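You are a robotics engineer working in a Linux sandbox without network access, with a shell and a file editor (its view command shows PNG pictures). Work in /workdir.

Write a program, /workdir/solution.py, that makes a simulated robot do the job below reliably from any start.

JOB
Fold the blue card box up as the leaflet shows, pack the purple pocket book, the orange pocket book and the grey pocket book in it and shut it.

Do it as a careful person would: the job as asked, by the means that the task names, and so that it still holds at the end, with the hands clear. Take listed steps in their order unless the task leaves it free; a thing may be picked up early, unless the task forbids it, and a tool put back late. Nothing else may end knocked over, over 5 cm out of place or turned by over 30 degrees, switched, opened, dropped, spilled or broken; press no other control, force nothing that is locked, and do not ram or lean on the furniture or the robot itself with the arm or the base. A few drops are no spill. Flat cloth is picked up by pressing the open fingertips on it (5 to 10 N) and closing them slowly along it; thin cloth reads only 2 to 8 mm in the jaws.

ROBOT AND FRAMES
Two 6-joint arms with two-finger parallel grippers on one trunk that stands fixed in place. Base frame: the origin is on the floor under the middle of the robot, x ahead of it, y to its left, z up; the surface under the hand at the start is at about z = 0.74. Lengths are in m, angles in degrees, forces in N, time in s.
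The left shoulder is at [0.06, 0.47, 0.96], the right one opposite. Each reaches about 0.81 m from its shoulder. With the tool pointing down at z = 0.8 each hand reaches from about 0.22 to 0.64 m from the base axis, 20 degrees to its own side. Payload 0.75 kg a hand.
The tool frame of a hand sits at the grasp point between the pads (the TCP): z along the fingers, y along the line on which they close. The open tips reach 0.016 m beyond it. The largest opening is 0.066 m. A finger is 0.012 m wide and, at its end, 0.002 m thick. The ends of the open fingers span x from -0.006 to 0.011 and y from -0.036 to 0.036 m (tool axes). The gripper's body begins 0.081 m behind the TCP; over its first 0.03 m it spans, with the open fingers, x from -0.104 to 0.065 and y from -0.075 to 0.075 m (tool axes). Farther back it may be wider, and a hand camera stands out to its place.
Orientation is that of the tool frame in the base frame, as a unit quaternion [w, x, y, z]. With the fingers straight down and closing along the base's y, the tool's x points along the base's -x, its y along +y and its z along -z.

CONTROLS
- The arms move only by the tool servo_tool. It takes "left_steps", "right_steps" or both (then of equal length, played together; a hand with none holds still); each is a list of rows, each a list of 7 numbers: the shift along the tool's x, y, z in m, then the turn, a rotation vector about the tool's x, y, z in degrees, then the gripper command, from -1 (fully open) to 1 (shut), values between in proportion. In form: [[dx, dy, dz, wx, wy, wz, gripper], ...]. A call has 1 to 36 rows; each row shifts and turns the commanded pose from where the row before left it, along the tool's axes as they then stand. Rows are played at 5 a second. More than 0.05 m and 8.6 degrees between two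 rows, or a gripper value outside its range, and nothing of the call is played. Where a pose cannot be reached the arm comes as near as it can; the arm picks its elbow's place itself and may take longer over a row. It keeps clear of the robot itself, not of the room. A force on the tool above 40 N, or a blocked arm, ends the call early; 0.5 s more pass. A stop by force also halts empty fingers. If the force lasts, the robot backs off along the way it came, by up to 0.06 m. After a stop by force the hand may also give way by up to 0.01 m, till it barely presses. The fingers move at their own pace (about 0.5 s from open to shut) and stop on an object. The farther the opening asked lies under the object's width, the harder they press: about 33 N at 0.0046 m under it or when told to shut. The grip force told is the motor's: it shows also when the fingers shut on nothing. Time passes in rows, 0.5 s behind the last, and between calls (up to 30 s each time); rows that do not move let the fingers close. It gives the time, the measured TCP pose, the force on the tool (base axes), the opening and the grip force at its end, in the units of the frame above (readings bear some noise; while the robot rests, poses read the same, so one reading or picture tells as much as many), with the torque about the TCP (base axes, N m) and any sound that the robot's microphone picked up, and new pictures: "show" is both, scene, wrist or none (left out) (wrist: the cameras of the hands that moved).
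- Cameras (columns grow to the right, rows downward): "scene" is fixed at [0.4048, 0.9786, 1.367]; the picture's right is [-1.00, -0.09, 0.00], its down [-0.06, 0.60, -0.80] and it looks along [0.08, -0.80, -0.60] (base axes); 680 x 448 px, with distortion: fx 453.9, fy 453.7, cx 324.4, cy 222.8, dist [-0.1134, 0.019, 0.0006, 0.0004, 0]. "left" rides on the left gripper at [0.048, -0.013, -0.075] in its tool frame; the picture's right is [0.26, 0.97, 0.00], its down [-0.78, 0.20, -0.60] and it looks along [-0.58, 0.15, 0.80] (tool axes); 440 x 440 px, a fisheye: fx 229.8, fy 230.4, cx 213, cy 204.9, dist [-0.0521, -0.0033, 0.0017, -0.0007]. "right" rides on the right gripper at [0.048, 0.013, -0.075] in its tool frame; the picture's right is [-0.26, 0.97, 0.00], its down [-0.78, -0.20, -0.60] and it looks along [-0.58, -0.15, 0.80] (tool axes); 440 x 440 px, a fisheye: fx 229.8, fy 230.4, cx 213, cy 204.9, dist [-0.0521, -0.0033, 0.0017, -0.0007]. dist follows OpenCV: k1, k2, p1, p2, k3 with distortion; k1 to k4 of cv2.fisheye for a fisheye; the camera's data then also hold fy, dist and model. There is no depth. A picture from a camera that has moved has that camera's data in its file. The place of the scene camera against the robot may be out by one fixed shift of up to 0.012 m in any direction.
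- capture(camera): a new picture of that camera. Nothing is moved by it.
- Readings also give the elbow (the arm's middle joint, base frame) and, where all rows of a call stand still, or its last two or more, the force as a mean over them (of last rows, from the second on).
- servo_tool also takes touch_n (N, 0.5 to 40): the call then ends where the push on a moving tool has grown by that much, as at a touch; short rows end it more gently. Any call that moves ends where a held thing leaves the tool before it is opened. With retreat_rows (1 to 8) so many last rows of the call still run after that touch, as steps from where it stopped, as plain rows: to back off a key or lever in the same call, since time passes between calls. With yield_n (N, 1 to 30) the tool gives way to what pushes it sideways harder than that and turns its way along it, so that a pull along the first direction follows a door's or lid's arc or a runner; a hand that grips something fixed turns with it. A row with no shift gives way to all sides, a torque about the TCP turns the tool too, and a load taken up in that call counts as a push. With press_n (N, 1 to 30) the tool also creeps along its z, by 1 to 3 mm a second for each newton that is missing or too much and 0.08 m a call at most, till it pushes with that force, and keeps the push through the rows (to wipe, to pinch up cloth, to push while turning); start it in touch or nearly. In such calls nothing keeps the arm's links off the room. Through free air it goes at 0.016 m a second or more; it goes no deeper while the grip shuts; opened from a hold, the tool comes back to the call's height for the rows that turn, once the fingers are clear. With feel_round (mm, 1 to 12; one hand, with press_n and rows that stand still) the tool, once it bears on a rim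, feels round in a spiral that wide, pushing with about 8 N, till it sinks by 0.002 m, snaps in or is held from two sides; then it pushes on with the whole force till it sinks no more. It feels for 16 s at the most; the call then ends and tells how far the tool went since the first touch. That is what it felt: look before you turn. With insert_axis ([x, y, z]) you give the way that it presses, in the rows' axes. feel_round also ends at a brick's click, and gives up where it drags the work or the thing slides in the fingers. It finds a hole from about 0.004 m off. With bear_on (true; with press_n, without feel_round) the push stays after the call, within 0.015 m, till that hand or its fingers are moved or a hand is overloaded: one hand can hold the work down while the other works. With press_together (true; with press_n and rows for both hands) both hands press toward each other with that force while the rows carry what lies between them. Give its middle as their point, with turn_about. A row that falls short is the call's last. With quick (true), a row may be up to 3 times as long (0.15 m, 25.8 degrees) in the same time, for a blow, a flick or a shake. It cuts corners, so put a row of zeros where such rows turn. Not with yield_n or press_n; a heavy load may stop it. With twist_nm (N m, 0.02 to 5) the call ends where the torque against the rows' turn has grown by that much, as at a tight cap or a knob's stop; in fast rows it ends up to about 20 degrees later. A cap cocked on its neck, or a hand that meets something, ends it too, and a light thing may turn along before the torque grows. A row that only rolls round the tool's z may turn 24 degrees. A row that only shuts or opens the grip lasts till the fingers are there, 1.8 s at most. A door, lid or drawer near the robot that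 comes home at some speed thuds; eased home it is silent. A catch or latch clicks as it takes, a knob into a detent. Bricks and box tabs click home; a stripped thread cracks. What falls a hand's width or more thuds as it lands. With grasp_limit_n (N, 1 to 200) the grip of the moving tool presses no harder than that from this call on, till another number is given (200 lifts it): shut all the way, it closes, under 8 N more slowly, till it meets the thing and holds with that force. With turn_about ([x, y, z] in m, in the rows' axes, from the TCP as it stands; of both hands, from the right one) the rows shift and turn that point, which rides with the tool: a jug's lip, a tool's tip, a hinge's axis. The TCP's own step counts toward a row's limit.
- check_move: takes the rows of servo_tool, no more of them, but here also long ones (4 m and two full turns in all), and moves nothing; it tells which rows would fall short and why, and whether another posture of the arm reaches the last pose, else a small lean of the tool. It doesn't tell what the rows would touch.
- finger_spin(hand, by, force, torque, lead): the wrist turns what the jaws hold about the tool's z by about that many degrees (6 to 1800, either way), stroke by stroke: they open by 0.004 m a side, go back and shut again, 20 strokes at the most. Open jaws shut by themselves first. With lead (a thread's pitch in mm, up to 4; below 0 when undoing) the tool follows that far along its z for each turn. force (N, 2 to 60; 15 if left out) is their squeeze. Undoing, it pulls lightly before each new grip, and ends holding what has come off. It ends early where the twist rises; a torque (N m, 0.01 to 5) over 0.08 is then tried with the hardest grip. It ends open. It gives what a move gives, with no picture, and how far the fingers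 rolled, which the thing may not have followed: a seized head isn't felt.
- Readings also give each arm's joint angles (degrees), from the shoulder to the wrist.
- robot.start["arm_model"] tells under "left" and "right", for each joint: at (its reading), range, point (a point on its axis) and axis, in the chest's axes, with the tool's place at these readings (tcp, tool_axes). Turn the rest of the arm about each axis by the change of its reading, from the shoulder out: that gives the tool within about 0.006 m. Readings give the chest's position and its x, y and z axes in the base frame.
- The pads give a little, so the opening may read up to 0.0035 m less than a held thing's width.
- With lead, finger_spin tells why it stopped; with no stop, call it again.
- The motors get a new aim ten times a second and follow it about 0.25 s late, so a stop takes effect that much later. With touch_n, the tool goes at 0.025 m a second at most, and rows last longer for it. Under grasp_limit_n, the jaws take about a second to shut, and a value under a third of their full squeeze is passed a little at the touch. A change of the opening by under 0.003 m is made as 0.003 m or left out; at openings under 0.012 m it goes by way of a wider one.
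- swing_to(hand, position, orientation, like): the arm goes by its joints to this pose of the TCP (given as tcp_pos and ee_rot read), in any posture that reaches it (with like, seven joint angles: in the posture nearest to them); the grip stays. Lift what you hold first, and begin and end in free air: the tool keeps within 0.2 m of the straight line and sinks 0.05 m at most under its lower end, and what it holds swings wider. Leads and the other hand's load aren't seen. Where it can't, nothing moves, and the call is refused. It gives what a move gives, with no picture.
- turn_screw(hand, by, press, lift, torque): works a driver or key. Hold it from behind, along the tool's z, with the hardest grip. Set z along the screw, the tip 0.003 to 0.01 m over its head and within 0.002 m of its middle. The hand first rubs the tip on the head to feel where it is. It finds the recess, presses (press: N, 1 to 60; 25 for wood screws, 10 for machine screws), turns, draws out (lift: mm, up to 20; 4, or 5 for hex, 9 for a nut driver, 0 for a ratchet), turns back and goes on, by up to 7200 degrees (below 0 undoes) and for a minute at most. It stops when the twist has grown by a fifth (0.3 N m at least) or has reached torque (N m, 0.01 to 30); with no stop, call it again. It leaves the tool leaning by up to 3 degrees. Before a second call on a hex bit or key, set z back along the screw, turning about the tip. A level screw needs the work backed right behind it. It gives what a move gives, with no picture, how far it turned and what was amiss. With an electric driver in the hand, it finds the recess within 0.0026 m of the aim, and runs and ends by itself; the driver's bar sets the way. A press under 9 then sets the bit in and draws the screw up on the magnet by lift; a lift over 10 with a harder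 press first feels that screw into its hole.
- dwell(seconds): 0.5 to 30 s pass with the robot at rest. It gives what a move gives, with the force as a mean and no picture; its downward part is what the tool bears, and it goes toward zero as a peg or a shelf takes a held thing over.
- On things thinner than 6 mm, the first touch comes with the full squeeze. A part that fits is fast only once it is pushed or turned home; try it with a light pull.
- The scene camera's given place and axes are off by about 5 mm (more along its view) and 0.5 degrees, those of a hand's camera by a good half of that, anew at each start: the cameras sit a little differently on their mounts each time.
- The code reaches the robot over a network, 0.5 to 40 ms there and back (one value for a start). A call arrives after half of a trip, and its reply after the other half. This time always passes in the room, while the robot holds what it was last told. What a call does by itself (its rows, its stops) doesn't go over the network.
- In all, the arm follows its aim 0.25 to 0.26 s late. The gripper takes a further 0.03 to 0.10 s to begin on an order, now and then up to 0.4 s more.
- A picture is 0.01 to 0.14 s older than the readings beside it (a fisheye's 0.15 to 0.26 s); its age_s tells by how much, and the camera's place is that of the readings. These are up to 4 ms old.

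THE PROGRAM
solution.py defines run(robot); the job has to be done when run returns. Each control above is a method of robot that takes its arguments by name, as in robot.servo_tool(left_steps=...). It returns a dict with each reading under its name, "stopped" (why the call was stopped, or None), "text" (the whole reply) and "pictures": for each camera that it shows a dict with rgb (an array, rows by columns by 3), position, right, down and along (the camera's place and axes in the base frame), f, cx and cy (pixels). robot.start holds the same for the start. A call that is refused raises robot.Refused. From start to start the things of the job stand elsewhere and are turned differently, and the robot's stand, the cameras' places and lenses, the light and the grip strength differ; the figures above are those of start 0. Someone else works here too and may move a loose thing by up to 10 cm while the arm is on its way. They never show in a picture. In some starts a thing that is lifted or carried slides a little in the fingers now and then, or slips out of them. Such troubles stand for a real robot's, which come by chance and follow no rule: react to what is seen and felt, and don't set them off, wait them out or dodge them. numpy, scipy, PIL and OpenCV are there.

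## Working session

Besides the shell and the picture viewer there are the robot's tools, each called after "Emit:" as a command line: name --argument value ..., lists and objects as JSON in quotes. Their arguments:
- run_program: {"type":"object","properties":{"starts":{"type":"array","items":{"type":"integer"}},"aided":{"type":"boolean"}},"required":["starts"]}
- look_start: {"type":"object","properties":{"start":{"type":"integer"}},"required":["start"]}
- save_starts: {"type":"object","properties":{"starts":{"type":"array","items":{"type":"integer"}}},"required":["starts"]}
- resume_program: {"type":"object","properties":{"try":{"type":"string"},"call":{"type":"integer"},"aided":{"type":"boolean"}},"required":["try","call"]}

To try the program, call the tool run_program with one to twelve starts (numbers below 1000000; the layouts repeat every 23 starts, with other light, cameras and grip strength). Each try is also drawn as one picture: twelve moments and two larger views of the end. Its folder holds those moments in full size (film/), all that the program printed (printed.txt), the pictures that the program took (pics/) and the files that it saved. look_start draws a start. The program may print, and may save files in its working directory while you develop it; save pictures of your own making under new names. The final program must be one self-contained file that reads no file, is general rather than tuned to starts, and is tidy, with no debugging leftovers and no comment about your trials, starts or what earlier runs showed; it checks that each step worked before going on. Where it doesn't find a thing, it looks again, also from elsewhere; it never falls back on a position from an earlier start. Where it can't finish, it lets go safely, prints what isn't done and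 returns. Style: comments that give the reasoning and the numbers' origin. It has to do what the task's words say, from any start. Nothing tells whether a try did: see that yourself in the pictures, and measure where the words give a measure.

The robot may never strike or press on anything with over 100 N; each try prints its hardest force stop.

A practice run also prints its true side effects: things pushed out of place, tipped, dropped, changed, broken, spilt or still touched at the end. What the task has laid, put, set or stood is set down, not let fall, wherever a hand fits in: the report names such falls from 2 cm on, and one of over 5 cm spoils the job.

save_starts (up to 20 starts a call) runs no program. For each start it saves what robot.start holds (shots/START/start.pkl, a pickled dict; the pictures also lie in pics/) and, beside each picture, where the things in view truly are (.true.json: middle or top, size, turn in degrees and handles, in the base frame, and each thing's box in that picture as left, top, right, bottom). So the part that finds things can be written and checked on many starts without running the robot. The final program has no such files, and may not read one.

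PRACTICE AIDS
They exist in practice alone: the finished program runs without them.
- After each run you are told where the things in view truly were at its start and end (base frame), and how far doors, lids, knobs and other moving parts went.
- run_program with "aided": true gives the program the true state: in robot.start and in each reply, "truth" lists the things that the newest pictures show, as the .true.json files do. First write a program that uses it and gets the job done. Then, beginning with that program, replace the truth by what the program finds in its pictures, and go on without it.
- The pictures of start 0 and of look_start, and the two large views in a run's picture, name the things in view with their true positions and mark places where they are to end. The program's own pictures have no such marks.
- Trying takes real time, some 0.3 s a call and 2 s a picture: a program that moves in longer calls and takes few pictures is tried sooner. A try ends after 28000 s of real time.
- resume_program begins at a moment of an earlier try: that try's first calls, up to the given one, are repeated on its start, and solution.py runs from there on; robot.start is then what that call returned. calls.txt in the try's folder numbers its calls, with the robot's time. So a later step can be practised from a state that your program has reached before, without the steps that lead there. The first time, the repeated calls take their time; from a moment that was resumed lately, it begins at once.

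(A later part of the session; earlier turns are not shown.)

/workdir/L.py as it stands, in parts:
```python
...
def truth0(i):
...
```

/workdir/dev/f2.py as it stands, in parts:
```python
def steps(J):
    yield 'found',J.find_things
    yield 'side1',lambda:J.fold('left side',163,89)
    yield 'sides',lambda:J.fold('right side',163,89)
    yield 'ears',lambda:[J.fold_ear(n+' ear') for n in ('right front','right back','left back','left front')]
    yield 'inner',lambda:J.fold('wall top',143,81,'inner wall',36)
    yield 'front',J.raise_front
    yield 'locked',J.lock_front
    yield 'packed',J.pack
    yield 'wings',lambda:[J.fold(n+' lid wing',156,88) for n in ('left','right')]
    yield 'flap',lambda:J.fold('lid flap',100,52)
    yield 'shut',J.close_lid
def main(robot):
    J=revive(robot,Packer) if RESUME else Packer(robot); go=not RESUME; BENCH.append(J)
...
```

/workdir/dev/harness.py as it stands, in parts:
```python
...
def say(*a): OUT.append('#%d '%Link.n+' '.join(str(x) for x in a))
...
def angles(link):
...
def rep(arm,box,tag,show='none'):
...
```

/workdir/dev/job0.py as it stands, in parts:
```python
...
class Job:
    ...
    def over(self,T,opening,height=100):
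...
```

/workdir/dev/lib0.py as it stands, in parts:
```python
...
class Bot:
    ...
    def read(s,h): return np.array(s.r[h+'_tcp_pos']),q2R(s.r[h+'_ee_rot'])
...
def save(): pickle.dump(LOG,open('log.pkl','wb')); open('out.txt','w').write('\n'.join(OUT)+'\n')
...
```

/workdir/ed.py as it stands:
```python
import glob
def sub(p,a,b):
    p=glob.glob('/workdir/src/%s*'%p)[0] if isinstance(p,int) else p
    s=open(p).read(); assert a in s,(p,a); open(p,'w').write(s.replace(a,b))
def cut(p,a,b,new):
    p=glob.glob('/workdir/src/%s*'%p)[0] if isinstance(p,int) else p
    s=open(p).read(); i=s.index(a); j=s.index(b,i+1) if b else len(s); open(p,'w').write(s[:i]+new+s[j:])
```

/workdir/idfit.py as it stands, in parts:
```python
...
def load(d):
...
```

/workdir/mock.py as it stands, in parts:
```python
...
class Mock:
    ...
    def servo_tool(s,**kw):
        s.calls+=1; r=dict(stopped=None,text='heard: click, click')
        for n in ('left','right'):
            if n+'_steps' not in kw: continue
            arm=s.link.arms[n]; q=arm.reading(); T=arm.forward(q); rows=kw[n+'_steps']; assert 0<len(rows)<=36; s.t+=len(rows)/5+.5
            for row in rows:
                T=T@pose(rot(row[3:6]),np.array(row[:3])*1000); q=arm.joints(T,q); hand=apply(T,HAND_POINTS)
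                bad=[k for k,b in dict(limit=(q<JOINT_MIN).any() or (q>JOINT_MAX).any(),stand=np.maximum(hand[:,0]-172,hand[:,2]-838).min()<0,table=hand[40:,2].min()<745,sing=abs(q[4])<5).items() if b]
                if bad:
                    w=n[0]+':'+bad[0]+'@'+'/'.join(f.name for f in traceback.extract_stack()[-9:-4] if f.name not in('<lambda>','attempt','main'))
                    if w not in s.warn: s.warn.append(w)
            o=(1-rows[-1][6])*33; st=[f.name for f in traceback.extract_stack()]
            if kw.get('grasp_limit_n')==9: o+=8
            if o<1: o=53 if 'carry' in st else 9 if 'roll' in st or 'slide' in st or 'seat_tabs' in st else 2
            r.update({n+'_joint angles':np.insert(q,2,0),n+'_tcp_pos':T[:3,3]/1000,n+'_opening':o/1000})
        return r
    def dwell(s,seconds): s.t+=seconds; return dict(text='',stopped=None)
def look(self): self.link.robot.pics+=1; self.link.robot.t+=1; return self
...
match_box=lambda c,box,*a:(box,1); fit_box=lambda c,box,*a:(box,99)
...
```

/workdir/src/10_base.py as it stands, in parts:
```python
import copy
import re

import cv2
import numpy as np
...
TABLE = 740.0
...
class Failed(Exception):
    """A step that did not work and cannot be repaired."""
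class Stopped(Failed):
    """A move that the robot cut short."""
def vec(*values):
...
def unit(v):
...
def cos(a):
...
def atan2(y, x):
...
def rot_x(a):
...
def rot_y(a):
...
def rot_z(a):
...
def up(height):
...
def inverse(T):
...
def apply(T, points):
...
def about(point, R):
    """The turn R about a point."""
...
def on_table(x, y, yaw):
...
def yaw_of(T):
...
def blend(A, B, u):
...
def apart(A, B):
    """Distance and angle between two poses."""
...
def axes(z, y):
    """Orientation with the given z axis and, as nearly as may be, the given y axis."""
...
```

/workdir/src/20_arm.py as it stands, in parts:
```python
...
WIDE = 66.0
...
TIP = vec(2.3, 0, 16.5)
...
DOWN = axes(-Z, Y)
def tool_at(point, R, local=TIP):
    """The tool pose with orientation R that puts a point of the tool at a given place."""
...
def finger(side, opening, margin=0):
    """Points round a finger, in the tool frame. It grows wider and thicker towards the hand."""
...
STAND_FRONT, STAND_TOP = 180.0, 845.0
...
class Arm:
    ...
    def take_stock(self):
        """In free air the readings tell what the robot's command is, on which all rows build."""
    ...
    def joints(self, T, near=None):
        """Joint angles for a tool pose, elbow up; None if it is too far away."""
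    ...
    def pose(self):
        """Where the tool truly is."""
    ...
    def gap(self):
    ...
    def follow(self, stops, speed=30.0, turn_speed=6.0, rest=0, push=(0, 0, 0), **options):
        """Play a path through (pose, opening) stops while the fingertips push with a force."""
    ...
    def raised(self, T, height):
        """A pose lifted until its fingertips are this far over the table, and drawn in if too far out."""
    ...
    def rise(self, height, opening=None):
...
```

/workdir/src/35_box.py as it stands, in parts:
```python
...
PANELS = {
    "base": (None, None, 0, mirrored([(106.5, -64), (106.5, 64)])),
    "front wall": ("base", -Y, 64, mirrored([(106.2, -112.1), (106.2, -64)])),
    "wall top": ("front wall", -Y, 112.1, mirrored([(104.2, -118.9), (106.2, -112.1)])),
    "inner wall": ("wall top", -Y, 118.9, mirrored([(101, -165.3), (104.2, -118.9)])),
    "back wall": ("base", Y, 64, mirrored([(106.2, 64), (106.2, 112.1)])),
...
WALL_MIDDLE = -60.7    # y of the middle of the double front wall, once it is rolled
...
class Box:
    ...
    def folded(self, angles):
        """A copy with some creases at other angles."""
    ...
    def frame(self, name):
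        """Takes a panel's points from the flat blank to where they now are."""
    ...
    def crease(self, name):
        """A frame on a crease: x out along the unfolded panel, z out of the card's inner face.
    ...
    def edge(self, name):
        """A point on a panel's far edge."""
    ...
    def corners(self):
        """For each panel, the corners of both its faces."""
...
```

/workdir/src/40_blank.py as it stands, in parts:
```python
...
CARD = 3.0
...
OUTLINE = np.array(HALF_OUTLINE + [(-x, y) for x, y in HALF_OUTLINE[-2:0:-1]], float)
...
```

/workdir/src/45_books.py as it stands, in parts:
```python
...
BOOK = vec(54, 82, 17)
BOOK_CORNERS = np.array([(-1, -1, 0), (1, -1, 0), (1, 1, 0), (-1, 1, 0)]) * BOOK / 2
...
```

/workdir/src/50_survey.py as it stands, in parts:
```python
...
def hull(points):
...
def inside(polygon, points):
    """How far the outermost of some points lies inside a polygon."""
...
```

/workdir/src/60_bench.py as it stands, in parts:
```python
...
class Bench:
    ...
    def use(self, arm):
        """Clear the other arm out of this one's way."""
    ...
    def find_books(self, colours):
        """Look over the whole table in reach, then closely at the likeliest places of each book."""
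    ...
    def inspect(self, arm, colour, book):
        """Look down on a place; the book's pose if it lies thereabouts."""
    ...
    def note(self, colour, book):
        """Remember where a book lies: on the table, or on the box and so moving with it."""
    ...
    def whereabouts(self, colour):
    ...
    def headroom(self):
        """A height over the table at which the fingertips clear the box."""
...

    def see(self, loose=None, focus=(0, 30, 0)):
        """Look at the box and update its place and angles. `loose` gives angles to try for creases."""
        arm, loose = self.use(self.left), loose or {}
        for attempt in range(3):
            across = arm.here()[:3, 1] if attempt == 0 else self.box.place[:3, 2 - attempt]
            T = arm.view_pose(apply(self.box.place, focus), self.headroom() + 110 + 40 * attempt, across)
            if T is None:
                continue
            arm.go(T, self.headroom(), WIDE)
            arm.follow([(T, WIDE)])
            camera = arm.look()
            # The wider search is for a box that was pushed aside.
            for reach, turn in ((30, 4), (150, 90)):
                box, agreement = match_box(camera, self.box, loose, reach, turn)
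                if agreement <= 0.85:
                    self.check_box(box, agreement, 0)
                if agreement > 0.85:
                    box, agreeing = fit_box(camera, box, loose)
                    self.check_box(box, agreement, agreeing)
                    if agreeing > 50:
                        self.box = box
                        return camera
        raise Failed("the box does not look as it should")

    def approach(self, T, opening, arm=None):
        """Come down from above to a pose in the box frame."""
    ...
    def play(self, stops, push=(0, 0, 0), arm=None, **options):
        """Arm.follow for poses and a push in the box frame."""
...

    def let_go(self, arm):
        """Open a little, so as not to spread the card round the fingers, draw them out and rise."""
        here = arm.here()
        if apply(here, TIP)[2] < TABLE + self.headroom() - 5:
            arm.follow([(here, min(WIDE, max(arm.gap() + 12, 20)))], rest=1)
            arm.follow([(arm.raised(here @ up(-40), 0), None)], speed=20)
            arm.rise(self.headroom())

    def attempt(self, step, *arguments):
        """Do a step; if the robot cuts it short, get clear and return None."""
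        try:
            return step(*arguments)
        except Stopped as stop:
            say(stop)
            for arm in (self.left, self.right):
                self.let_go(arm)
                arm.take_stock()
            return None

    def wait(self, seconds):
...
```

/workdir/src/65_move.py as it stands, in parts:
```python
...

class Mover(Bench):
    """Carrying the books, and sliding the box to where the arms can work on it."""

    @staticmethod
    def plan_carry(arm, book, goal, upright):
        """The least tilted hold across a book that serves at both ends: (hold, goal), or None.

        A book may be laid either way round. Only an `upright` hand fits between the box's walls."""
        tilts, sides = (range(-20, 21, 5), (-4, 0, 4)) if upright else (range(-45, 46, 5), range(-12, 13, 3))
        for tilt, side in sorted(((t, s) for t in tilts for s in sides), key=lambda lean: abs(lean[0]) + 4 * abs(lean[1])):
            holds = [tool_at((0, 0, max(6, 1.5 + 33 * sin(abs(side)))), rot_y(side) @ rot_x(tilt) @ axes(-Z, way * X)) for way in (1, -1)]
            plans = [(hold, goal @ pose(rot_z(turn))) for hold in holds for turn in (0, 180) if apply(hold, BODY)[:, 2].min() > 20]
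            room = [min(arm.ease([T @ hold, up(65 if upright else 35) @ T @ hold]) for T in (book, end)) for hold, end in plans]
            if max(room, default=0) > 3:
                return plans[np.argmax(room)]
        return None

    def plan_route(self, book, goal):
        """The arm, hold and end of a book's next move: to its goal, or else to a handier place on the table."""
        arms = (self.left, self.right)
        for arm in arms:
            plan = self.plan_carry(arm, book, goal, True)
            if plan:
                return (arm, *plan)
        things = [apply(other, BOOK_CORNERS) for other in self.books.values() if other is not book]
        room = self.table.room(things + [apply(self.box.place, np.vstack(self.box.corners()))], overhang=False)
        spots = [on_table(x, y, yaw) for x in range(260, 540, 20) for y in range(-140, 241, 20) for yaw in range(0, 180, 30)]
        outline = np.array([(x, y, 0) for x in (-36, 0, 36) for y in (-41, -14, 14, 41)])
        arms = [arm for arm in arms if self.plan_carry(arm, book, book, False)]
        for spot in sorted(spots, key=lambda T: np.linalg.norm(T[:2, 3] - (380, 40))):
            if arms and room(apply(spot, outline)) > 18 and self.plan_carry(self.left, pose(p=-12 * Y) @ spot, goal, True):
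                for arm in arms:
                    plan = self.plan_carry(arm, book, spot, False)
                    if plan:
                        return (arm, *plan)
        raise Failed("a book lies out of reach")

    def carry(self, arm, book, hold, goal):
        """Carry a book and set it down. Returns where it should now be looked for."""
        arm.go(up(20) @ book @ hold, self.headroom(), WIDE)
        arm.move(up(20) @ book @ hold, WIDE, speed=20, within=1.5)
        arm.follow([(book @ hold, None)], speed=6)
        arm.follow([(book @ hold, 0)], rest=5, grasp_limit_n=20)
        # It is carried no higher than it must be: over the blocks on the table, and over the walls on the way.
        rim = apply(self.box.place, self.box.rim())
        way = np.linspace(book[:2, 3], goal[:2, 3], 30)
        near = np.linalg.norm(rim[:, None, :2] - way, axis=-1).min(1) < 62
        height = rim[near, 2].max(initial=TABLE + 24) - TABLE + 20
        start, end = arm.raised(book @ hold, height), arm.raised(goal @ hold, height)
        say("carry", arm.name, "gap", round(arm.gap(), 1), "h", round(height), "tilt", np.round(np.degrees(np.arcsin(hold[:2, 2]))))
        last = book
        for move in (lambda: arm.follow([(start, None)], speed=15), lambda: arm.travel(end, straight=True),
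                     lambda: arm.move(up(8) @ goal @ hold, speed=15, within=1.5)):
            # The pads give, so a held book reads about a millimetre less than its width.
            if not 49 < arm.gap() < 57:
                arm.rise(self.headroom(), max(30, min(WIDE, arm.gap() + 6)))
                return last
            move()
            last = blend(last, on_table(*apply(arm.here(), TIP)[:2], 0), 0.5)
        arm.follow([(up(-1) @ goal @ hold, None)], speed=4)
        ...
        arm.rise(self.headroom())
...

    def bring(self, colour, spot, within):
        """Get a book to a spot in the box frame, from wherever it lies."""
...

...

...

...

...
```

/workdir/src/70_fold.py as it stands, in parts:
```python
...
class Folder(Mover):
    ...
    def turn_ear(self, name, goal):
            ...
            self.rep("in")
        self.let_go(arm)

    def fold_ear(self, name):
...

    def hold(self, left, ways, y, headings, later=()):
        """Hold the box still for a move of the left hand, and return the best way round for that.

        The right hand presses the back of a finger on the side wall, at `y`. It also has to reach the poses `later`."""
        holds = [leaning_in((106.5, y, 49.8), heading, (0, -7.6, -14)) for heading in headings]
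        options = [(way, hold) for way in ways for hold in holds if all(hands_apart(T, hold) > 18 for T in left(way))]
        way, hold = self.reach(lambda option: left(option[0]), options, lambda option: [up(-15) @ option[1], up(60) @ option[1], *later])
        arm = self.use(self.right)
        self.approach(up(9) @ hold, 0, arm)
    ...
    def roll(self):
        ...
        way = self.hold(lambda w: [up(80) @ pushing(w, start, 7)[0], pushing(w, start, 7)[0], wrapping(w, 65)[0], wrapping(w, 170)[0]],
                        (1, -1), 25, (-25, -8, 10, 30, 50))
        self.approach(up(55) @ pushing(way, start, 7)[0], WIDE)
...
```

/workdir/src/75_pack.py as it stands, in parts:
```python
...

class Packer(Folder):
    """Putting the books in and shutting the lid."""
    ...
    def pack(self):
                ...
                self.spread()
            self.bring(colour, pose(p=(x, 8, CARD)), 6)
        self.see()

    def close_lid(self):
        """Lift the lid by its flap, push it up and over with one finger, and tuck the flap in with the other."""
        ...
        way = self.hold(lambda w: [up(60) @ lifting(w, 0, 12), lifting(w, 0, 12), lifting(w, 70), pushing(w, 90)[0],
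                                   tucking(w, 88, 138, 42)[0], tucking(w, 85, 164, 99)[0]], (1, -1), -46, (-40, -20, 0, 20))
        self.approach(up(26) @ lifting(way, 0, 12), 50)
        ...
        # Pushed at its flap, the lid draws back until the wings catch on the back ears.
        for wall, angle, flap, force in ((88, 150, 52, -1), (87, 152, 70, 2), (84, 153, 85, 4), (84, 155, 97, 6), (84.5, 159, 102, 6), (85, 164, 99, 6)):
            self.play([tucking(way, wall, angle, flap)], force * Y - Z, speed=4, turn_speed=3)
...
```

```bash
cd /workdir && python3 - <<'EOF'
from ed import *
sub(75,"(1, -1), -46,","(1, -1), -53,")
sub(75,"((88, 150, 52, -1), (87, 152, 70, 2), (84, 153, 85, 4), (84, 155, 97, 6), (84.5, 159, 102, 6), (85, 164, 99, 6))","((88, 147, 50, -1), (87, 149, 68, 1), (84, 151, 82, 3), (84, 155, 92, 4), (84.5, 159, 96, 4), (85, 164, 96, 4))")
EOF
python3 mk.py dev/f2.py 078 743 flap; sed -n '741,744p' runs/078*/calls.txt; ls runs/078*/pics; python3 - <<'EOF'
import pickle
for e in pickle.load(open('/workdir/runs/078_start2/log.pkl','rb'))[10:15]: print(e['n'],e['r']['clock'],list(e['kw']))
EOF
```

```text
resume runs/078_start2 call 743
741 1316.3 s servo_tool
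742 1317.0 s servo_tool
743 1318.4 s servo_tool
744 1321.6 s servo_tool
802_left.json
802_left.png
814_left.json
814_left.png
741 1316.3 ['left_steps']
742 1317.0 ['show', 'left_steps']
743 1318.4 ['left_steps']
744 1321.6 ['left_steps']
745 1326.1 ['right_steps']
```

Emit:
resume_program --try "078_start2" --call 743 --aided true

```text
start 2: the program ran to its end; ended at 1470 s after 48 calls; force stops 0; side effects: none; picture: runs/079_start2/film.png
truly, at the start (base frame, m): blue card box middle [0.442, 0.254, 0.741], turned -82.0 degrees; purple pocket book middle [0.52, 0.003, 0.748], turned 72.0 degrees; blue card box inside top [0.443, 0.254, 0.743], turned -82.0 degrees; orange pocket book middle [0.408, -0.166, 0.748], turned 148.0 degrees; grey pocket book middle [0.356, 0.0, 0.748], turned -76.0 degrees; letter i block middle [0.285, -0.087, 0.752], turned -82.0 degrees; blue card box right front ear middle [0.371, 0.112, 0.741], turned to -0.0 degrees (shut 90.0, open 0.0); blue card box right side middle [0.46, 0.125, 0.741], turned to 0.0 degrees (shut 90.0, open 0.0); blue card box wall top middle [0.327, 0.238, 0.741], turned to -0.0 degrees (shut 90.0, open 0.0); blue card box front wall middle [0.354, 0.242, 0.741], turned to -0.0 degrees (shut 90.0, open 0.0); blue card box inner wall middle [0.301, 0.234, 0.741], turned to -0.0 degrees (shut 90.0, open 0.0); blue card box left front ear middle [0.335, 0.371, 0.741], turned to -0.0 degrees (shut 90.0, open 0.0); letter r block middle [0.523, -0.24, 0.752], turned -90.0 degrees; blue card box right back ear middle [0.547, 0.137, 0.741], turned to 0.0 degrees (shut 90.0, open 0.0); blue card box left side middle [0.424, 0.384, 0.741], turned to 0.0 degrees (shut 90.0, open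 0.0); blue card box back wall middle [0.529, 0.266, 0.741], turned to -0.0 degrees (shut 90.0, open 0.0)
truly, at the end (base frame, m): blue card box middle [0.327, 0.226, 0.741], turned -76.0 degrees; purple pocket book middle [0.323, 0.296, 0.751], turned -79.0 degrees; blue card box inside top [0.329, 0.227, 0.743], turned -76.0 degrees; orange pocket book middle [0.35, 0.17, 0.751], turned 101.0 degrees; grey pocket book middle [0.335, 0.233, 0.751], turned 101.0 degrees; blue card box wall top middle [0.268, 0.212, 0.789], turned to 92.4 degrees (shut 90.0, open 0.0); blue card box right lid wing middle [0.356, 0.129, 0.77], turned to 90.3 degrees (shut 90.0, open 0.0); blue card box right side middle [0.353, 0.123, 0.766], turned to 90.2 degrees (shut 90.0, open 0.0); blue card box lid flap middle [0.276, 0.214, 0.767], turned to 85.8 degrees (shut 90.0, open 0.0); blue card box lid middle [0.334, 0.228, 0.788], turned to 93.9 degrees (shut 90.0, open 0.0); blue card box inner wall middle [0.272, 0.213, 0.766], turned to 86.8 degrees (shut 90.0, open 0.0); blue card box front wall middle [0.265, 0.211, 0.766], turned to 89.4 degrees (shut 90.0, open 0.0); blue card box right back ear middle [0.405, 0.164, 0.765], turned to 89.4 degrees (shut 90.0, open 0.0); blue card box back wall middle [0.39, 0.242, 0.766], turned to 87.4 degrees (shut 90.0, open 0.0); blue card box left front ear middle [0.249, 0.286, 0.765], turned to 89.6 degrees (shut 90.0, open 0.0); letter i block middle [0.285, -0.087, 0.752], turned -82.0 degrees
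truly, parts that move: blue card box right front ear turns from 90 (shut) to 0 (open) degrees: -0 at the start, -0 to -0 on the way, -0 at the end; blue card box right side turns from 90 (shut) to 0 (open) degrees: 0 at the start, 0 to 90.3 on the way, 90.2 at the end; blue card box wall top turns from 90 (shut) to 0 (open) degrees: -0 at the start, -0 to 92.4 on the way, 92.4 at the end; blue card box front wall turns from 90 (shut) to 0 (open) degrees: -0 at the start, -0 to 89.6 on the way, 89.4 at the end; blue card box inner wall turns from 90 (shut) to 0 (open) degrees: -0 at the start, -0 to 88.4 on the way, 86.8 at the end; blue card box left front ear turns from 90 (shut) to 0 (open) degrees: -0 at the start, -0 to 89.6 on the way, 89.6 at the end; blue card box right back ear turns from 90 (shut) to 0 (open) degrees: 0 at the start, 0 to 90.1 on the way, 89.4 at the end; blue card box left side turns from 90 (shut) to 0 (open) degrees: 0 at the start, 0 to 90.6 on the way, 90.6 at the end
```

```bash
cd /workdir && python3 o.py - 730 | cut -c1-170
```

```text
#754 hold [92.1 -48.3 47.7] [92.1 -48.3 47.7] o0.0 5.1 F [1 -0 20] LS=91 RS=90 LFE=90 LBE=89 RBE=88 FW=89 WT=92 IW=87 RW=92 |[.33 .227] -76 
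#763 grip [72.7 229.7 24.9] [72.7 231.5 24.9] o1.8 29.8 F [5 8 -0] FL=89 LW=92 |[.331 .227] -76 
#765 lift [70.9 115.1 176.4] [70.9 116.8 177.1] o1.8 30.4 F [7 6 -1] BW=60 LID=11 FL=39 |[.329 .227] -75 
#769 behind [72.5 156.4 56.2] [72.2 222 56.1] o65.6 0.1 F [-0 1 3] BW=28 LID=0 FL=55 
#771 push [73.1 -69.7 115.7] [73.2 -3.7 116] o66.0 1.2 F [0 2 4] RBE=90 BW=90 LID=45 
#773 over [72.4 -51.1 132.2] [72.6 -4.1 114.6] o50.2 0.1 F [-4 -4 1] LID=47 
#774 tuck 147 [72.6 -57.6 110.4] [72.6 -12.8 104.3] o45.2 0.1 F [5 5 -1] LID=55 
#775 tuck 149 [73 -56.8 98.6] [72.9 -14.5 101.5] o42.4 0.4 F [6 1 -0] LID=59 FL=69 
#776 tuck 151 [73.2 -50.6 90.7] [73.1 -12.8 99.6] o38.8 1.0 F [4 -0 1] BW=84 LID=67 FL=79 
#777 tuck 155 [73.1 -49.9 79.5] [73 -16.4 93.1] o36.2 0.9 F [-0 -2 5] LID=71 FL=91 RW=91 
#778 tuck 159 [73.3 -51.5 69.5] [73.1 -19.6 86.7] o36.2 1.1 F [-1 -3 3] BW=85 LID=75 FL=93 LW=91 
#779 tuck 164 [73.9 -52.6 59.9] [73.8 -22.6 79.9] o36.0 0.2 F [1 -1 4] LID=77 FL=96 
#780 upright [71.7 -67 77.9] [71.4 -18.7 78.5] o48.4 1.1 F [-5 -0 4] FL=93 
#781 free [72.2 -68 77.4] [71.9 -19.8 77.8] o48.2 0.2 F [-3 -1 3] |[.329 .226] -75 
#782 home [71.3 -74.2 64.3] [71.2 -26 64.3] o48.2 0.3 F [1 1 4] BW=87 LID=85 FL=92 |[.327 .226] -76 
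#783 home [71.3 -75.7 56.3] [71.3 -27.5 56.3] o48.2 0.0 F [0 1 4] LID=90 FL=89 
#784 home [71.2 -76 50.2] [71.1 -27.8 50.2] o48.2 0.3 F [2 1 4] LID=94 FL=86 
#786 up [72.9 -76 56.2] [72.9 -28 56.5] o48.0 0.0 F [-0 0 -4] 
#787 up [73.1 -76.2 62.4] [73 -28.2 62.7] o48.0 0.1 F [1 -0 -4] 
#788 up [73.3 -76.9 92.6] [73.6 -28.9 92.8] o48.0 0.1 F [1 1 -4] 
#789 later [73.4 -76.9 92.6] [73.7 -28.9 92.9] o48.0 0.2 F [0 0 -4] 
#790 later [73.4 -76.9 92.6] [73.7 -28.9 92.9] o48.0 0.0 F [0 0 -4] 
#791 later [73.5 -76.8 92.7] [73.8 -28.8 93] o48.0 0.0 F [0 0 -4] 
```

```bash
cd /workdir && python3 -c "
from PIL import Image
import glob
f=sorted(glob.glob('runs/079*/film/*'))[-1]; im=Image.open(f); print(im.size); im.crop((230,110,520,330)).resize((725,550),Image.LANCZOS).save('v/a.png')"
```

```text
(640, 400)
```

View /workdir/v/a.png

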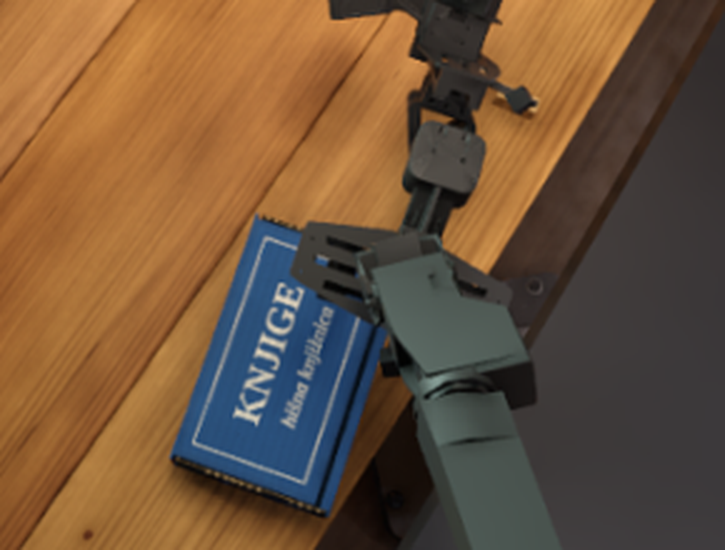

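```bash
cd /workdir && cp -r src v/src_ctx9 && cat ed.py && python3 - <<'EOF'
from ed import *
s=open('src/65_move.py').read()
a=s.index("    def plan_route("); b=s.index("    def carry(")
s=s[:a]+'''    def bare_spots(self, book, places, near):
        """Where a book could lie on the table with the box at any of `places`, the nearest to `near` first."""
        things = [apply(other, BOOK_CORNERS) for other in self.books.values() if other is not book]
        room = self.table.room(things + [apply(place, np.vstack(self.box.corners())) for place in places], overhang=False)
        spots = [on_table(x, y, yaw) for x in range(260, 540, 20) for y in range(-300, 241, 20) for yaw in range(0, 180, 30)]
        # The outline takes in the open fingers.
        outline = np.array([(x, y, 0) for x in (-36, 0, 36) for y in (-41, -14, 14, 41)])
        return (spot for spot in sorted(spots, key=lambda T: np.linalg.norm(T[:2, 3] - near)) if room(apply(spot, outline)) > 18)

    def plan_leg(self, book, goal, boxed):
        """The arm, hold and end of a book's next move: to its goal, or else to where the other arm takes over."""
        arms = (self.left, self.right)
        for arm in arms:
            plan = self.plan_carry(arm, book, goal, boxed)
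            if plan:
                return (arm, *plan)
        first, second = ([arm for arm in arms if self.plan_carry(arm, T, T, upright)] for T, upright in ((book, False), (goal, boxed)))
        for spot in self.bare_spots(book, [self.box.place], (380, 40)) if first else ():
            if any(self.plan_carry(arm, pose(p=12 * arm.sign * Y) @ spot, goal, boxed) for arm in second):
                for arm in first:
                    plan = self.plan_carry(arm, book, spot, False)
                    if plan:
                        return (arm, *plan)
        raise Failed("a book lies out of reach")

'''+s[b:]
a=s.index("    def bring(")
s=s[:a]+'''    def bring(self, colour, goal, boxed):
        """Get a book from wherever it lies to a place in the box or on the table."""
        arm = self.right if self.whereabouts(colour)[1, 3] < -60 else self.left
        for _ in range(10):
            book = self.inspect(arm, colour, self.whereabouts(colour))
            if book is None:
                self.find_books([colour])
                arm = self.right if self.whereabouts(colour)[1, 3] < 0 else self.left
                continue
            self.note(colour, book)
            book = self.whereabouts(colour)
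            miss = np.abs(apply(inverse(goal) @ book, BOOK_CORNERS)).max(0) - BOOK / 2
            if (miss[:2] < ((6, 8) if boxed else 15)).all():
                return
            seen_by, (arm, hold, end) = arm, self.plan_leg(book, goal, boxed)
            # An arm takes a book only where its own camera has just seen it.
            if arm is not seen_by:
                continue
            end = self.attempt(self.carry, arm, book, hold, end)
            self.note(colour, on_table(*apply(arm.here(), TIP)[:2], 0) if end is None else end)
        raise Failed("the %s book does not get to its place" % colour)

    def reach(self, left, options=(1, -1), right=lambda option: [], pressed=()):
        """Make sure that the arms can do a move, if need be by sliding the box on the table.

        `left(option)` and `right(option)` list the hands' poses in the box frame; the usual options
        are the two ways round of the jaws. `pressed` lists points that the table has to bear.
        Returns the best option."""
        moves = [(option, left(option), right(option)) for option in options]

        def room(place, move):
            helper = self.right.ease(place @ T for T in move[2])
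            return helper if helper < 0 else min(helper, self.left.ease(place @ T for T in move[1]))

        def merit(move):
            # Of the options that are easy enough, the one with the least swing of the joints wins.
            ease = room(self.box.place, move)
            if ease < 8:
                return ease
            return min(ease, 25) + 10 - np.abs(self.left.joints(self.box.place @ move[1][0]) - self.left.aim).max() / 36

        def best_route(books):
            # A few steps more are worth it for a place that leaves the arms more room.
            best, most, longest = None, 4, np.inf
            for route in self.routes(books):
                if len(route) > longest or most > 12:
                    break
                ease = max(room(route[-1], move) for move in moves) if self.borne(route[-1], pressed) > 8 else 0
                if ease > most:
                    best, most, longest = route, ease, min(longest, len(route) + 3)
            return best

        for _ in range(10):
            move = max(moves, key=merit)
            if merit(move) > 2.5 and self.borne(self.box.place, pressed) > 0:
                return move[0]
            route = best_route(self.books.values())
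            if route:
                self.attempt(self.slide, route)
            else:
                route = best_route([])
                if not route:
                    break
                self.make_way(route)
            self.see()
        raise Failed("the box cannot be brought within reach")

    def make_way(self, route):
        """Lay aside the book that is most in the way of the box."""
        outlines = [hull(apply(place, np.vstack(self.box.corners()))) for place in route]
        colour = max(self.books, key=lambda colour: max(inside(outline, [p]) for outline in outlines
                                                        for p in apply(self.books[colour], BOOK_CORNERS)))
        spot = next(self.bare_spots(self.books[colour], route, (330, -90)), None)
        if spot is None:
            raise Failed("there is no room on the table")
        self.bring(colour, spot, False)

    def borne(self, place, points):
        """How far some points of the box lie inside the part of the table that surely bears them."""
        return inside(self.table.firm, apply(place, points)) if len(points) else np.inf

    def margins(self, books):
        """A function that tells how far the box at a place is clear of other things, of the robot's
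        stand and of tipping off the table."""
        rim, room = self.box.rim(), self.table.room([apply(book, BOOK_CORNERS) for book in books], overhang=True)

        def margins_at(place):
            points = apply(place, rim)
            return vec(room(points) - 12, points[:, 0].min() - STAND_FRONT - 5, self.borne(place, [30 * Y]) - 55)
        return margins_at

    def routes(self, books):
        """All ways along which the box can be slid and turned in small steps, the shortest first."""
        start, margins = self.box.place, self.margins(books)
        queue, seen = deque([((0, 0, 0), [start], margins(start))]), {(0, 0, 0)}
        while queue:
            (x, y, turn), route, before = queue.popleft()
            yield route
            for cell in [(x + a, y + b, (turn + c) % 48) for step in (1, -1) for a, b, c in step * np.eye(3, dtype=int)]:
                if cell not in seen:
                    seen.add(cell)
                    place = pose(p=15 * vec(*cell[:2], 0)) @ start @ about(PIVOT, rot_z(7.5 * cell[2]))
                    after = margins(place)
                    # Where the box already lies too close to something, it must not get closer.
                    if (after >= np.minimum(before, 0) - 0.01).all():
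                        queue.append((cell, route + [place], after))

    def slide(self, route):
        """Slide the box as far along a route as one sweep takes it: by a wall that stands, or else by pressing on its base."""
        arm, start, margins = self.use(self.left), self.box.place, self.margins(self.books.values())
        if self.locked:
            holds = [tool_at((0, WALL_MIDDLE, 22), rot_y(tilt) @ axes(-Z, way * Y)) for tilt in (0, -25, 25) for way in (1, -1)]
        else:
            holds = [self.box.frame(side) @ tool_at(PANELS[side][1] * 128, rot_z(tilt) @ axes(-PANELS[side][1], way * Z))
                     for tilt in (0, -25, 25) for side in ("left side", "right side") for way in (1, -1) if self.box.angles[side] > 70]
        gripped = bool(holds)
        holds = holds or [tool_at((0, y, CARD - 0.2), rot_z(spin) @ DOWN) for y in (45, 80) for spin in (0, 180)]
        sweeps = ([blend(start @ pose(p=PIVOT), goal @ pose(p=PIVOT), u) @ pose(p=-PIVOT) for u in np.linspace(0, 1, 13)]
                  for goal in route[:0:-1] if apart(start, goal)[1] < 130)
        least = np.minimum(margins(start), 0) - 4
        plans = ((sweep, hold) for sweep in sweeps if all((margins(place) > least).all() for place in sweep) for hold in holds
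                 if arm.ease(place @ hold for place in (up(70) @ start, *sweep, up(70) @ sweep[-1])) > 0)
        sweep, hold = next(plans, (None, None))
        if sweep is None:
            raise Failed("the box is out of reach")
        say("slide", sweep[-1][:2, 3], round(yaw_of(sweep[-1])))
        stops, end = [(place @ hold, None) for place in sweep], sweep[-1] @ hold
        if gripped:
            self.approach(up(38) @ hold, 30)
            self.play([(hold, None)], speed=10)
            self.play([(hold, 0)], rest=2, grasp_limit_n=200)
            arm.follow(stops, speed=10, turn_speed=3)
            arm.follow([(end, 24)], rest=1)
        else:
            self.approach(up(4) @ hold, WIDE)
            self.play([(hold, None)], speed=2)
            # The pads grip the card twice as well as the table does, which resists with about 4 N.
            drag = 4 * unit((end - start @ hold)[:3, 3] + 1e-6)
            arm.follow(stops, push=drag - 10 * Z, speed=8, turn_speed=3)
        arm.follow([(end, None), (up(70) @ end, None)])
        self.box.place = sweep[-1]
'''
s=s.replace('''class Mover(Bench):''','''PIVOT = 75 * Y    # about this point the half-folded box turns in the least room


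class Mover(Bench):''')
open('src/65_move.py','w').write(s)
sub(10,"import re\n","import re\nfrom collections import deque\n")
sub(70,'''    def hold(self, left, ways, y, headings, later=()):''','''    def hold(self, left, y, headings):''')
sub(70,''' It also has to reach the poses `later`.''','')
sub(70,"for way in ways for hold","for way in (1, -1) for hold")
sub(70,'''lambda option: [up(-15) @ option[1], up(60) @ option[1], *later])''','''
                               lambda option: [up(-15) @ option[1], up(60) @ option[1]], [(95, y, 0)])''')
sub(70,"options, \n","options,\n")
sub(70,"(1, -1), 25, (-25","25, (-25")

s=open('src/75_pack.py').read()
s=s.replace("self.bring(colour, pose(p=(x, 8, CARD)), 6)","self.bring(colour, self.box.place @ pose(p=(x, 8, CARD)), True)")
s=s[:s.index("    def close_lid(self):")]+'''    @staticmethod
    def at_lid(way, rear, lean, opening):
        """A stop of the left hand with its rear fingertip at `rear`, leaning forward by `lean`.

        It works close to the holding hand, or it would turn the box, and so it leans away from that hand."""
        return tool_at(rear + 68 * X, rot_x(lean) @ rot_y(-15) @ axes(-Z, way * Y), TIP + way * vec(5, opening / 2, 0)), opening

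    def lifting(self, way, angle, back=0):
        """The pose that holds the flap by its faces while the back wall and lid stand at an angle."""
        lean = np.interp(angle, (35, 70), (0, 20))
        box = self.box.folded({"back wall": angle, "lid": 0, "lid flap": 90 + lean - angle})
        return self.at_lid(way, apply(box.frame("lid flap"), (0, 249, 0)) + back * Y, lean, CARD)[0]

    def pushing(self, way, angle, back=0, opening=WIDE):
        """The stop at which the rear finger pushes the lid, 24 mm from its end, to an angle with the table."""
        wall = min(0.89 * angle, 88)
        end = self.box.folded({"back wall": wall, "lid": angle - wall}).edge("lid")
        steep = max(angle, 90)
        return self.at_lid(way, end + rot_x(steep) @ vec(0, -24, -CARD / 2) + back * Y, 0, opening)

    def tucking(self, way, wall, angle, flap, wider=0):
        """The stop at which the fingertips straddle the flap's crease."""
        box = self.box.folded({"back wall": wall, "lid": angle - wall, "lid flap": flap})
        rear, front = apply(box.frame("lid"), (0, 230 - 24, 0)), apply(box.frame("lid flap"), (0, 230 + 25, 0))
        return self.at_lid(way, rear, atan2(*(rear - front)[:0:-1]), min(WIDE, np.linalg.norm(rear - front) + wider))

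    def lift_lid(self, way):
        """Lift the lid by its flap, until the back wall stays up far enough for a finger to get behind."""
        self.approach(up(26) @ self.lifting(way, 0, 12), 50)
        self.play([(self.lifting(way, 0, 12), None)], speed=8)
        self.play([(self.lifting(way, 0, 12 * u), 14 + 36 * u) for u in np.linspace(1, 0, 8)])
        self.play([(self.lifting(way, 0), 0)], rest=3, grasp_limit_n=200)
        self.rep("grip")
        if not 1 < self.left.gap() < 4:
            raise Stopped("the jaws missed the flap")
        self.play([(self.lifting(way, angle), None) for angle in np.linspace(0, 70, 15)], speed=7)
        self.rep("lift")
        self.wait(4)
        self.play([(self.lifting(way, angle), None) for angle in np.linspace(70, 32, 6)], speed=12)
        self.box.angles["back wall"] = 30
        self.play([(self.lifting(way, 32), WIDE)], rest=2)
        self.play([self.pushing(way, 30, 14)], speed=15)
        self.rep("behind")

    def close_lid(self):
        """Push the lid up and over with one finger, tuck its flap in with the other, and press it home."""
        flat, flap = self.box.angles["back wall"] < 15, self.box.angles["lid flap"] - 13
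        start = min(range(30, 121, 2), key=lambda angle: abs(64 + 166 * cos(angle) - self.box.edge("lid")[1]))

        def poses(way):
            first = self.lifting(way, 0, 12) if flat else self.pushing(way, start, 25)[0]
            return [up(60) @ first, first, self.lifting(way, 70), self.pushing(way, 90)[0],
                    self.tucking(way, 88, 138, flap)[0], self.tucking(way, 85, 164, 96)[0]]

        # Only at the front corner is the holding finger out of the wing's way.
        way = self.hold(poses, -53, (-40, -20, 0, 20))
        if flat:
            self.lift_lid(way)
        else:
            self.approach(self.pushing(way, start, 25)[0], WIDE)
        self.box.angles.update(SPRUNG)
        self.play([self.pushing(way, angle) for angle in np.linspace(start, 138, 24)], -2 * Y, speed=7, grasp_limit_n=200)
        self.rep("push")
        # The front finger has to get onto the flap's face; on its edge the lid would jam between the jaws.
        self.play([self.tucking(way, 88, 138, flap, 20)], -2 * Y, turn_speed=3)
        self.play([(T, opening + 3) for T, opening in (self.tucking(way, 88, 138, flap, wider) for wider in (12, 8, 4, 0))], -2 * Y)
        self.rep("over")
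        # Pushed at its flap, the lid draws back until the wings catch on the back ears.
        for wall, angle, bend, force in ((88, 147, flap + 8, -1), (87, 149, 68, 1), (84, 151, 82, 3),
                                         (84, 155, 94, 4), (84.5, 159, 99, 4), (85, 164, 98, 4)):
            self.play([self.tucking(way, wall, angle, bend)], force * Y - Z, speed=4, turn_speed=3)
            self.rep("tuck %d" % angle)
        self.play([self.pushing(way, 166, 0, 48)], -2 * Z, speed=4, turn_speed=3)
        here = self.right.here()
        self.right.follow([(up(2) @ here, None), (up(4) @ here @ up(-70), None)], speed=10)
        self.rep("free")
        self.play([self.pushing(way, angle, 0, 48) for angle in (173, 180.5)], -4 * Z, speed=3)
        self.rep("home")
        self.wait(5)
        self.play([(up(10) @ self.pushing(way, 180, 0, 48)[0], None)], speed=3)
        self.left.rise(self.headroom())
        self.rep("up")

    def shut(self):
        """Close the lid until it stays down. It has no catch: the springy flap holds it against the front wall."""
        for _ in range(4):
            before = dict(self.box.angles)
            self.attempt(self.close_lid)
            # A flap that missed was pressed flat on the wall's top, and springs back to about 27 degrees.
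            self.see({"lid": np.arange(0, 97, 4)}, (-70, 0, 0),
                     [{"back wall": 88, "lid": 92, "lid flap": 86}, {**SPRUNG, "lid flap": 27}, {"back wall": 30, "lid": 0}, before])
            if self.box.angles["back wall"] + self.box.angles["lid"] > 170:
                return
        raise Failed("the lid does not stay shut")
'''
s=s.replace("class Packer(Folder):",'''SPRUNG = {"back wall": 50, "lid": 50}    # where the lid springs back to, if nothing holds it


class Packer(Folder):''')
open('src/75_pack.py','w').write(s)
sub(60,'''    def see(self, loose=None, focus=(0, 30, 0)):
        """Look at the box and update its place and angles. `loose` gives angles to try for creases."""''','''    def see(self, loose=None, focus=(0, 30, 0), guesses=({},)):
        """Look at the box and update its place and angles.

        `loose` gives angles to try for single creases, `guesses` lists whole states to start from."""''')
sub(60,"box, agreement = match_box(camera, self.box, loose, reach, turn)","""box, agreement = max((match_box(camera, self.box.folded(guess), loose, reach, turn) for guess in guesses),
                                     key=lambda match: match[1])""")
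s=open('dev/f2.py').read()
s=s.replace("    yield 'packed',J.pack\n","").replace("    yield 'shut',J.close_lid\n","    yield 'packed',J.pack\n    yield 'shut',J.shut\n")
open('dev/f2.py','w').write(s)
s=open('mock.py').read()
s=s.replace("9 if 'roll' in st","8.3 if 'roll' in st")
s=s.replace("sing=abs(q[4])<5)","sing=abs(q[4])<5,thing=s.hits(T,(1-row[6])*33))")
s=s.replace("    def dwell(","""    def hits(s,T,o):
        p=apply(T,np.vstack([finger(-1,o),finger(1,o)])); p=p[p[:,2]<TABLE+27]
        if not len(p) or 'carry' in [f.name for f in traceback.extract_stack()]: return False
        return any((np.abs(apply(inverse(B),p)[:,:2])<BOOK[:2]/2+2).all(1).any() for B in s.J.books.values())
    def dwell(""")
open('mock.py','w').write(s)
EOF
(python3 mock.py dev/f2.py $(seq 0 11) > v/m1.txt 2>&1 & python3 mock.py dev/f2.py $(seq 12 22) > v/m2.txt 2>&1; wait; cat v/m1.txt v/m2.txt | cut -c1-330)
```

```text
import glob
def sub(p,a,b):
    p=glob.glob('/workdir/src/%s*'%p)[0] if isinstance(p,int) else p
    s=open(p).read(); assert a in s,(p,a); open(p,'w').write(s.replace(a,b))
def cut(p,a,b,new):
    p=glob.glob('/workdir/src/%s*'%p)[0] if isinstance(p,int) else p
    s=open(p).read(); i=s.index(a); j=s.index(b,i+1) if b else len(s); open(p,'w').write(s[:i]+new+s[j:])
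0 1139s c10 rig rig lef lef ear cal cal >386,208,-99 loc >311,238,-99 win fla cal cal cal cal pac >342,208,-77 shu 
1 1120s c5 rig >429,359,-121 rig >418,322,-92 lef lef ear >359,272,-99 loc win fla cal cal car cal cal cal pac >345,228,-76 shu 
2 1041s c4 rig rig lef lef ear >397,199,-97 loc >307,229,-97 win fla cal car cal cal pac >337,209,-82 shu 
3 1065s c4 rig rig lef lef ear >381,220,-97 loc >321,250,-97 win fla cal cal car cal pac >338,236,-75 shu 
4 1163s c5 rig rig lef lef ear >390,139,-59 >364,176,-89 loc >319,176,-89 >319,221,-89 win fla cal cal car cal car cal pac >335,227,-82 shu 
5 1144s c6 rig rig >377,385,-86 lef lef ear >411,366,-71 cal >378,225,-102 loc >318,255,-102 win fla cal cal car cal pac >333,225,-79 shu 
6 1043s c4 rig >402,376,-50 rig lef lef ear >372,276,-103 loc win >373,252,-73 fla cal cal cal cal pac shu 
7 1128s c4 rig rig lef lef ear >393,147,-62 >369,185,-92 loc >309,215,-92 win fla car cal car cal cal pac >329,186,-70 shu 
8 1138s c4 >470,152,66 >438,113,44 >476,156,81 rig rig lef >428,112,21 lef ear >390,138,-9 >332,71,-47 loc >356,39,-24 >375,3,-9 win fla car car car pac >332,26,-47 shu 
9 1111s c4 rig rig lef lef ear >392,207,-100 loc >317,207,-100 win fla cal car cal car cal pac >332,192,-78 shu 
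10 1179s c8 >534,334,96 rig rig lef >523,317,58 lef ear >488,341,35 cal >369,210,-92 loc >309,225,-92 win fla cal car cal cal cal pac >341,205,-77 shu 
11 449s c1 >366,339,-100 rig >382,265,-77 rig lef lef ear FAILED the box cannot be brought within reach <lambda>/fold/attempt/stroke/reach
12 422s c1 rig rig lef lef ear FAILED the box cannot be brought within reach <lambda>/fold/attempt/stroke/reach
13 1113s c6 rig rig lef lef ear cal >388,214,-97 loc >343,289,-97 win fla cal cal car cal pac >375,245,-75 shu 
14 1150s c5 rig rig lef >455,391,73 lef ear >458,275,88 >445,205,13 >367,234,-55 >353,206,-92 loc >308,206,-92 win fla cal car cal car cal pac >328,177,-70 shu 
15 1086s c4 rig rig lef lef ear >407,317,-68 >372,236,-98 loc >327,266,-98 win fla car cal cal cal cal pac >344,236,-76 shu 
16 1021s c4 rig rig lef >432,289,-63 lef ear >365,277,-101 loc win >368,238,-71 fla cal cal car cal pac shu l:thing@fold/stroke/play 
17 1090s c4 rig >423,416,-113 rig >417,377,-84 lef lef ear >405,256,-106 loc >360,316,-106 win >359,278,-76 fla cal car cal cal pac >344,233,-76 shu 
18 1122s c4 rig >420,313,-130 rig >403,277,-100 lef lef ear >403,202,-100 loc >313,247,-100 win fla cal cal cal cal cal pac >344,218,-78 shu 
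19 1196s c5 >384,153,-78 rig >384,213,-78 rig lef lef ear >396,186,-56 >369,227,-101 loc >323,207,-86 win fla car cal car cal car cal pac >327,188,-71 shu 
20 1079s c4 rig >418,252,-69 rig lef lef ear >353,221,-91 loc >308,236,-91 win fla cal cal cal car cal pac >340,216,-76 shu 
21 1089s c6 rig rig lef >463,368,137 lef ear cal >369,270,-103 loc win >353,241,-81 fla cal cal car cal pac shu 
22 1153s c5 rig rig lef >398,175,-78 lef ear >398,205,-101 loc >308,205,-101 win fla cal cal cal cal car cal pac >326,166,-71 shu 
```

```bash
cd /workdir && cat L.py | head -30; python3 - <<'EOF'
exec(open('L.py').read())
for i in (11,12,4,7,14,16):
    T=truth0(i); b=T['box']; o=apply(on_table(*np.array(b['centre'][:2])*1000,b['yaw']),np.c_[OUTLINE,0*OUTLINE[:,0]])
    print(i,o[:,0].min().round(),o[:,0].max().round(),[(k,v['centre'],v.get('size')) for k,v in T.items() if not re.search('ear|side|wall|lid|block|book|box|inside',k)])
EOF
ls runs/*/table.pkl | tr '\n' ' '
```

```text
import glob
exec(''.join(open(f).read() for f in sorted(glob.glob('/workdir/src/*.py')))+open('/workdir/dev/harness.py').read())
import json
def last(): return sorted(glob.glob('/workdir/runs/*'))[-1]
def truth0(i):
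    T={}
    for c in ['scene','left','right']:
        for t in json.load(open(f'/workdir/shots/{i}/pics/000_{c}.true.json'))['things']: T[t['name'].replace('blue card box','').strip() or 'box']=t
    return T
def start(i): return pickle.load(open(f'/workdir/shots/{i}/start.pkl','rb'))
class R: pass
def cams(d,lo=0):
    "all hand pictures of a run, placed as the program had them"
    i=int(d.split('start')[-1]); LOG=pickle.load(open(d+'/log.pkl','rb')); out=[]
    link=R(); link.reply={}
    for e in LOG:
        link.reply={**link.reply,**e['r']}
        for name in ('left','right'):
            if name in e['r'].get('pictures',{}) and e['n']>lo and e['control']=='servo_tool':
                arm=Arm.__new__(Arm); arm.__dict__.update(e['arms'][name]['all']); arm.link=link
                link.call=lambda *a,**k:e['r']; c=arm.look(); c.n=e['n']; c.name=name; c.truth=tru(link); out.append(c)
    return out
def sheet(ims,cols,f='v/a.png',scale=1):
    h=max(i.shape[0] for i in ims); w=max(i.shape[1] for i in ims); rows=(len(ims)+cols-1)//cols
    S=np.zeros((h*rows,w*cols,3),np.uint8)
    for n,i in enumerate(ims): S[n//cols*h:n//cols*h+i.shape[0],n%cols*w:n%cols*w+i.shape[1]]=np.clip(i,0,255)
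    cv2.imwrite(f,cv2.resize(S[...,::-1],None,fx=scale,fy=scale,interpolation=cv2.INTER_AREA))
11 165.0 636.0 []
12 171.0 627.0 []
4 180.0 649.0 []
7 198.0 641.0 []
14 142.0 613.0 []
16 239.0 711.0 []
runs/069_start2/table.pkl runs/070_start2/table.pkl runs/071_start2/table.pkl runs/072_start2/table.pkl runs/073_start2/table.pkl runs/074_start2/table.pkl runs/075_start2/table.pkl runs/076_start2/table.pkl runs/077_start2/table.pkl runs/078_start2/table.pkl runs/079_start2/table.pkl 
```

```bash
cd /workdir && python3 - <<'EOF'
from ed import *
sub(65,"points[:, 0].min() - STAND_FRONT - 5","points[:, 0].min() - STAND_FRONT + 10")
cut(60,"    def let_go(","    def attempt(",'''    def let_go(self, arm):
        """Open a little, so as not to spread the card round the fingers, draw them out and rise."""
        here = arm.here()
        if apply(here, TIP)[2] < TABLE + self.headroom() - 5:
            arm.follow([(here, np.clip(arm.gap() + 12, 20, WIDE) if arm.gap() > 0.8 else None)], rest=1)
            arm.follow([(arm.raised(here @ up(-40), 0), None)], speed=20)
            arm.rise(self.headroom())

    def put_down(self, arm):
        """If the jaws still hold a book, lower it until something bears it."""
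        if arm.opening == 0 and arm.gap() > 45:
            here = arm.here()
            with suppress(Stopped):
                arm.follow([(up(TABLE + 5 - apply(here, TIP)[2]) @ here, None)], speed=4, touch_n=12)

''')
sub(60,"""                self.let_go(arm)
                arm.take_stock()""","""                self.put_down(arm)
                self.let_go(arm)
                arm.take_stock()""")
sub(10,"from collections import deque\n","from collections import deque\nfrom contextlib import suppress\n")
EOF
python3 mock.py dev/f2.py 11 12 | cut -c1-300; python3 mk.py dev/f2.py
```

```text
11 1175s c6 >366,339,-100 rig >369,301,-70 rig lef lef ear >394,284,-55 cal >365,195,-92 loc >320,225,-92 win fla cal cal cal car cal pac >337,205,-77 shu 
12 651s c2 rig rig lef lef ear >379,107,-52 >364,128,-82 loc >319,143,-82 FAILED the box is out of reach <lambda>/fold/attempt/stroke/reach/attempt/slide
```

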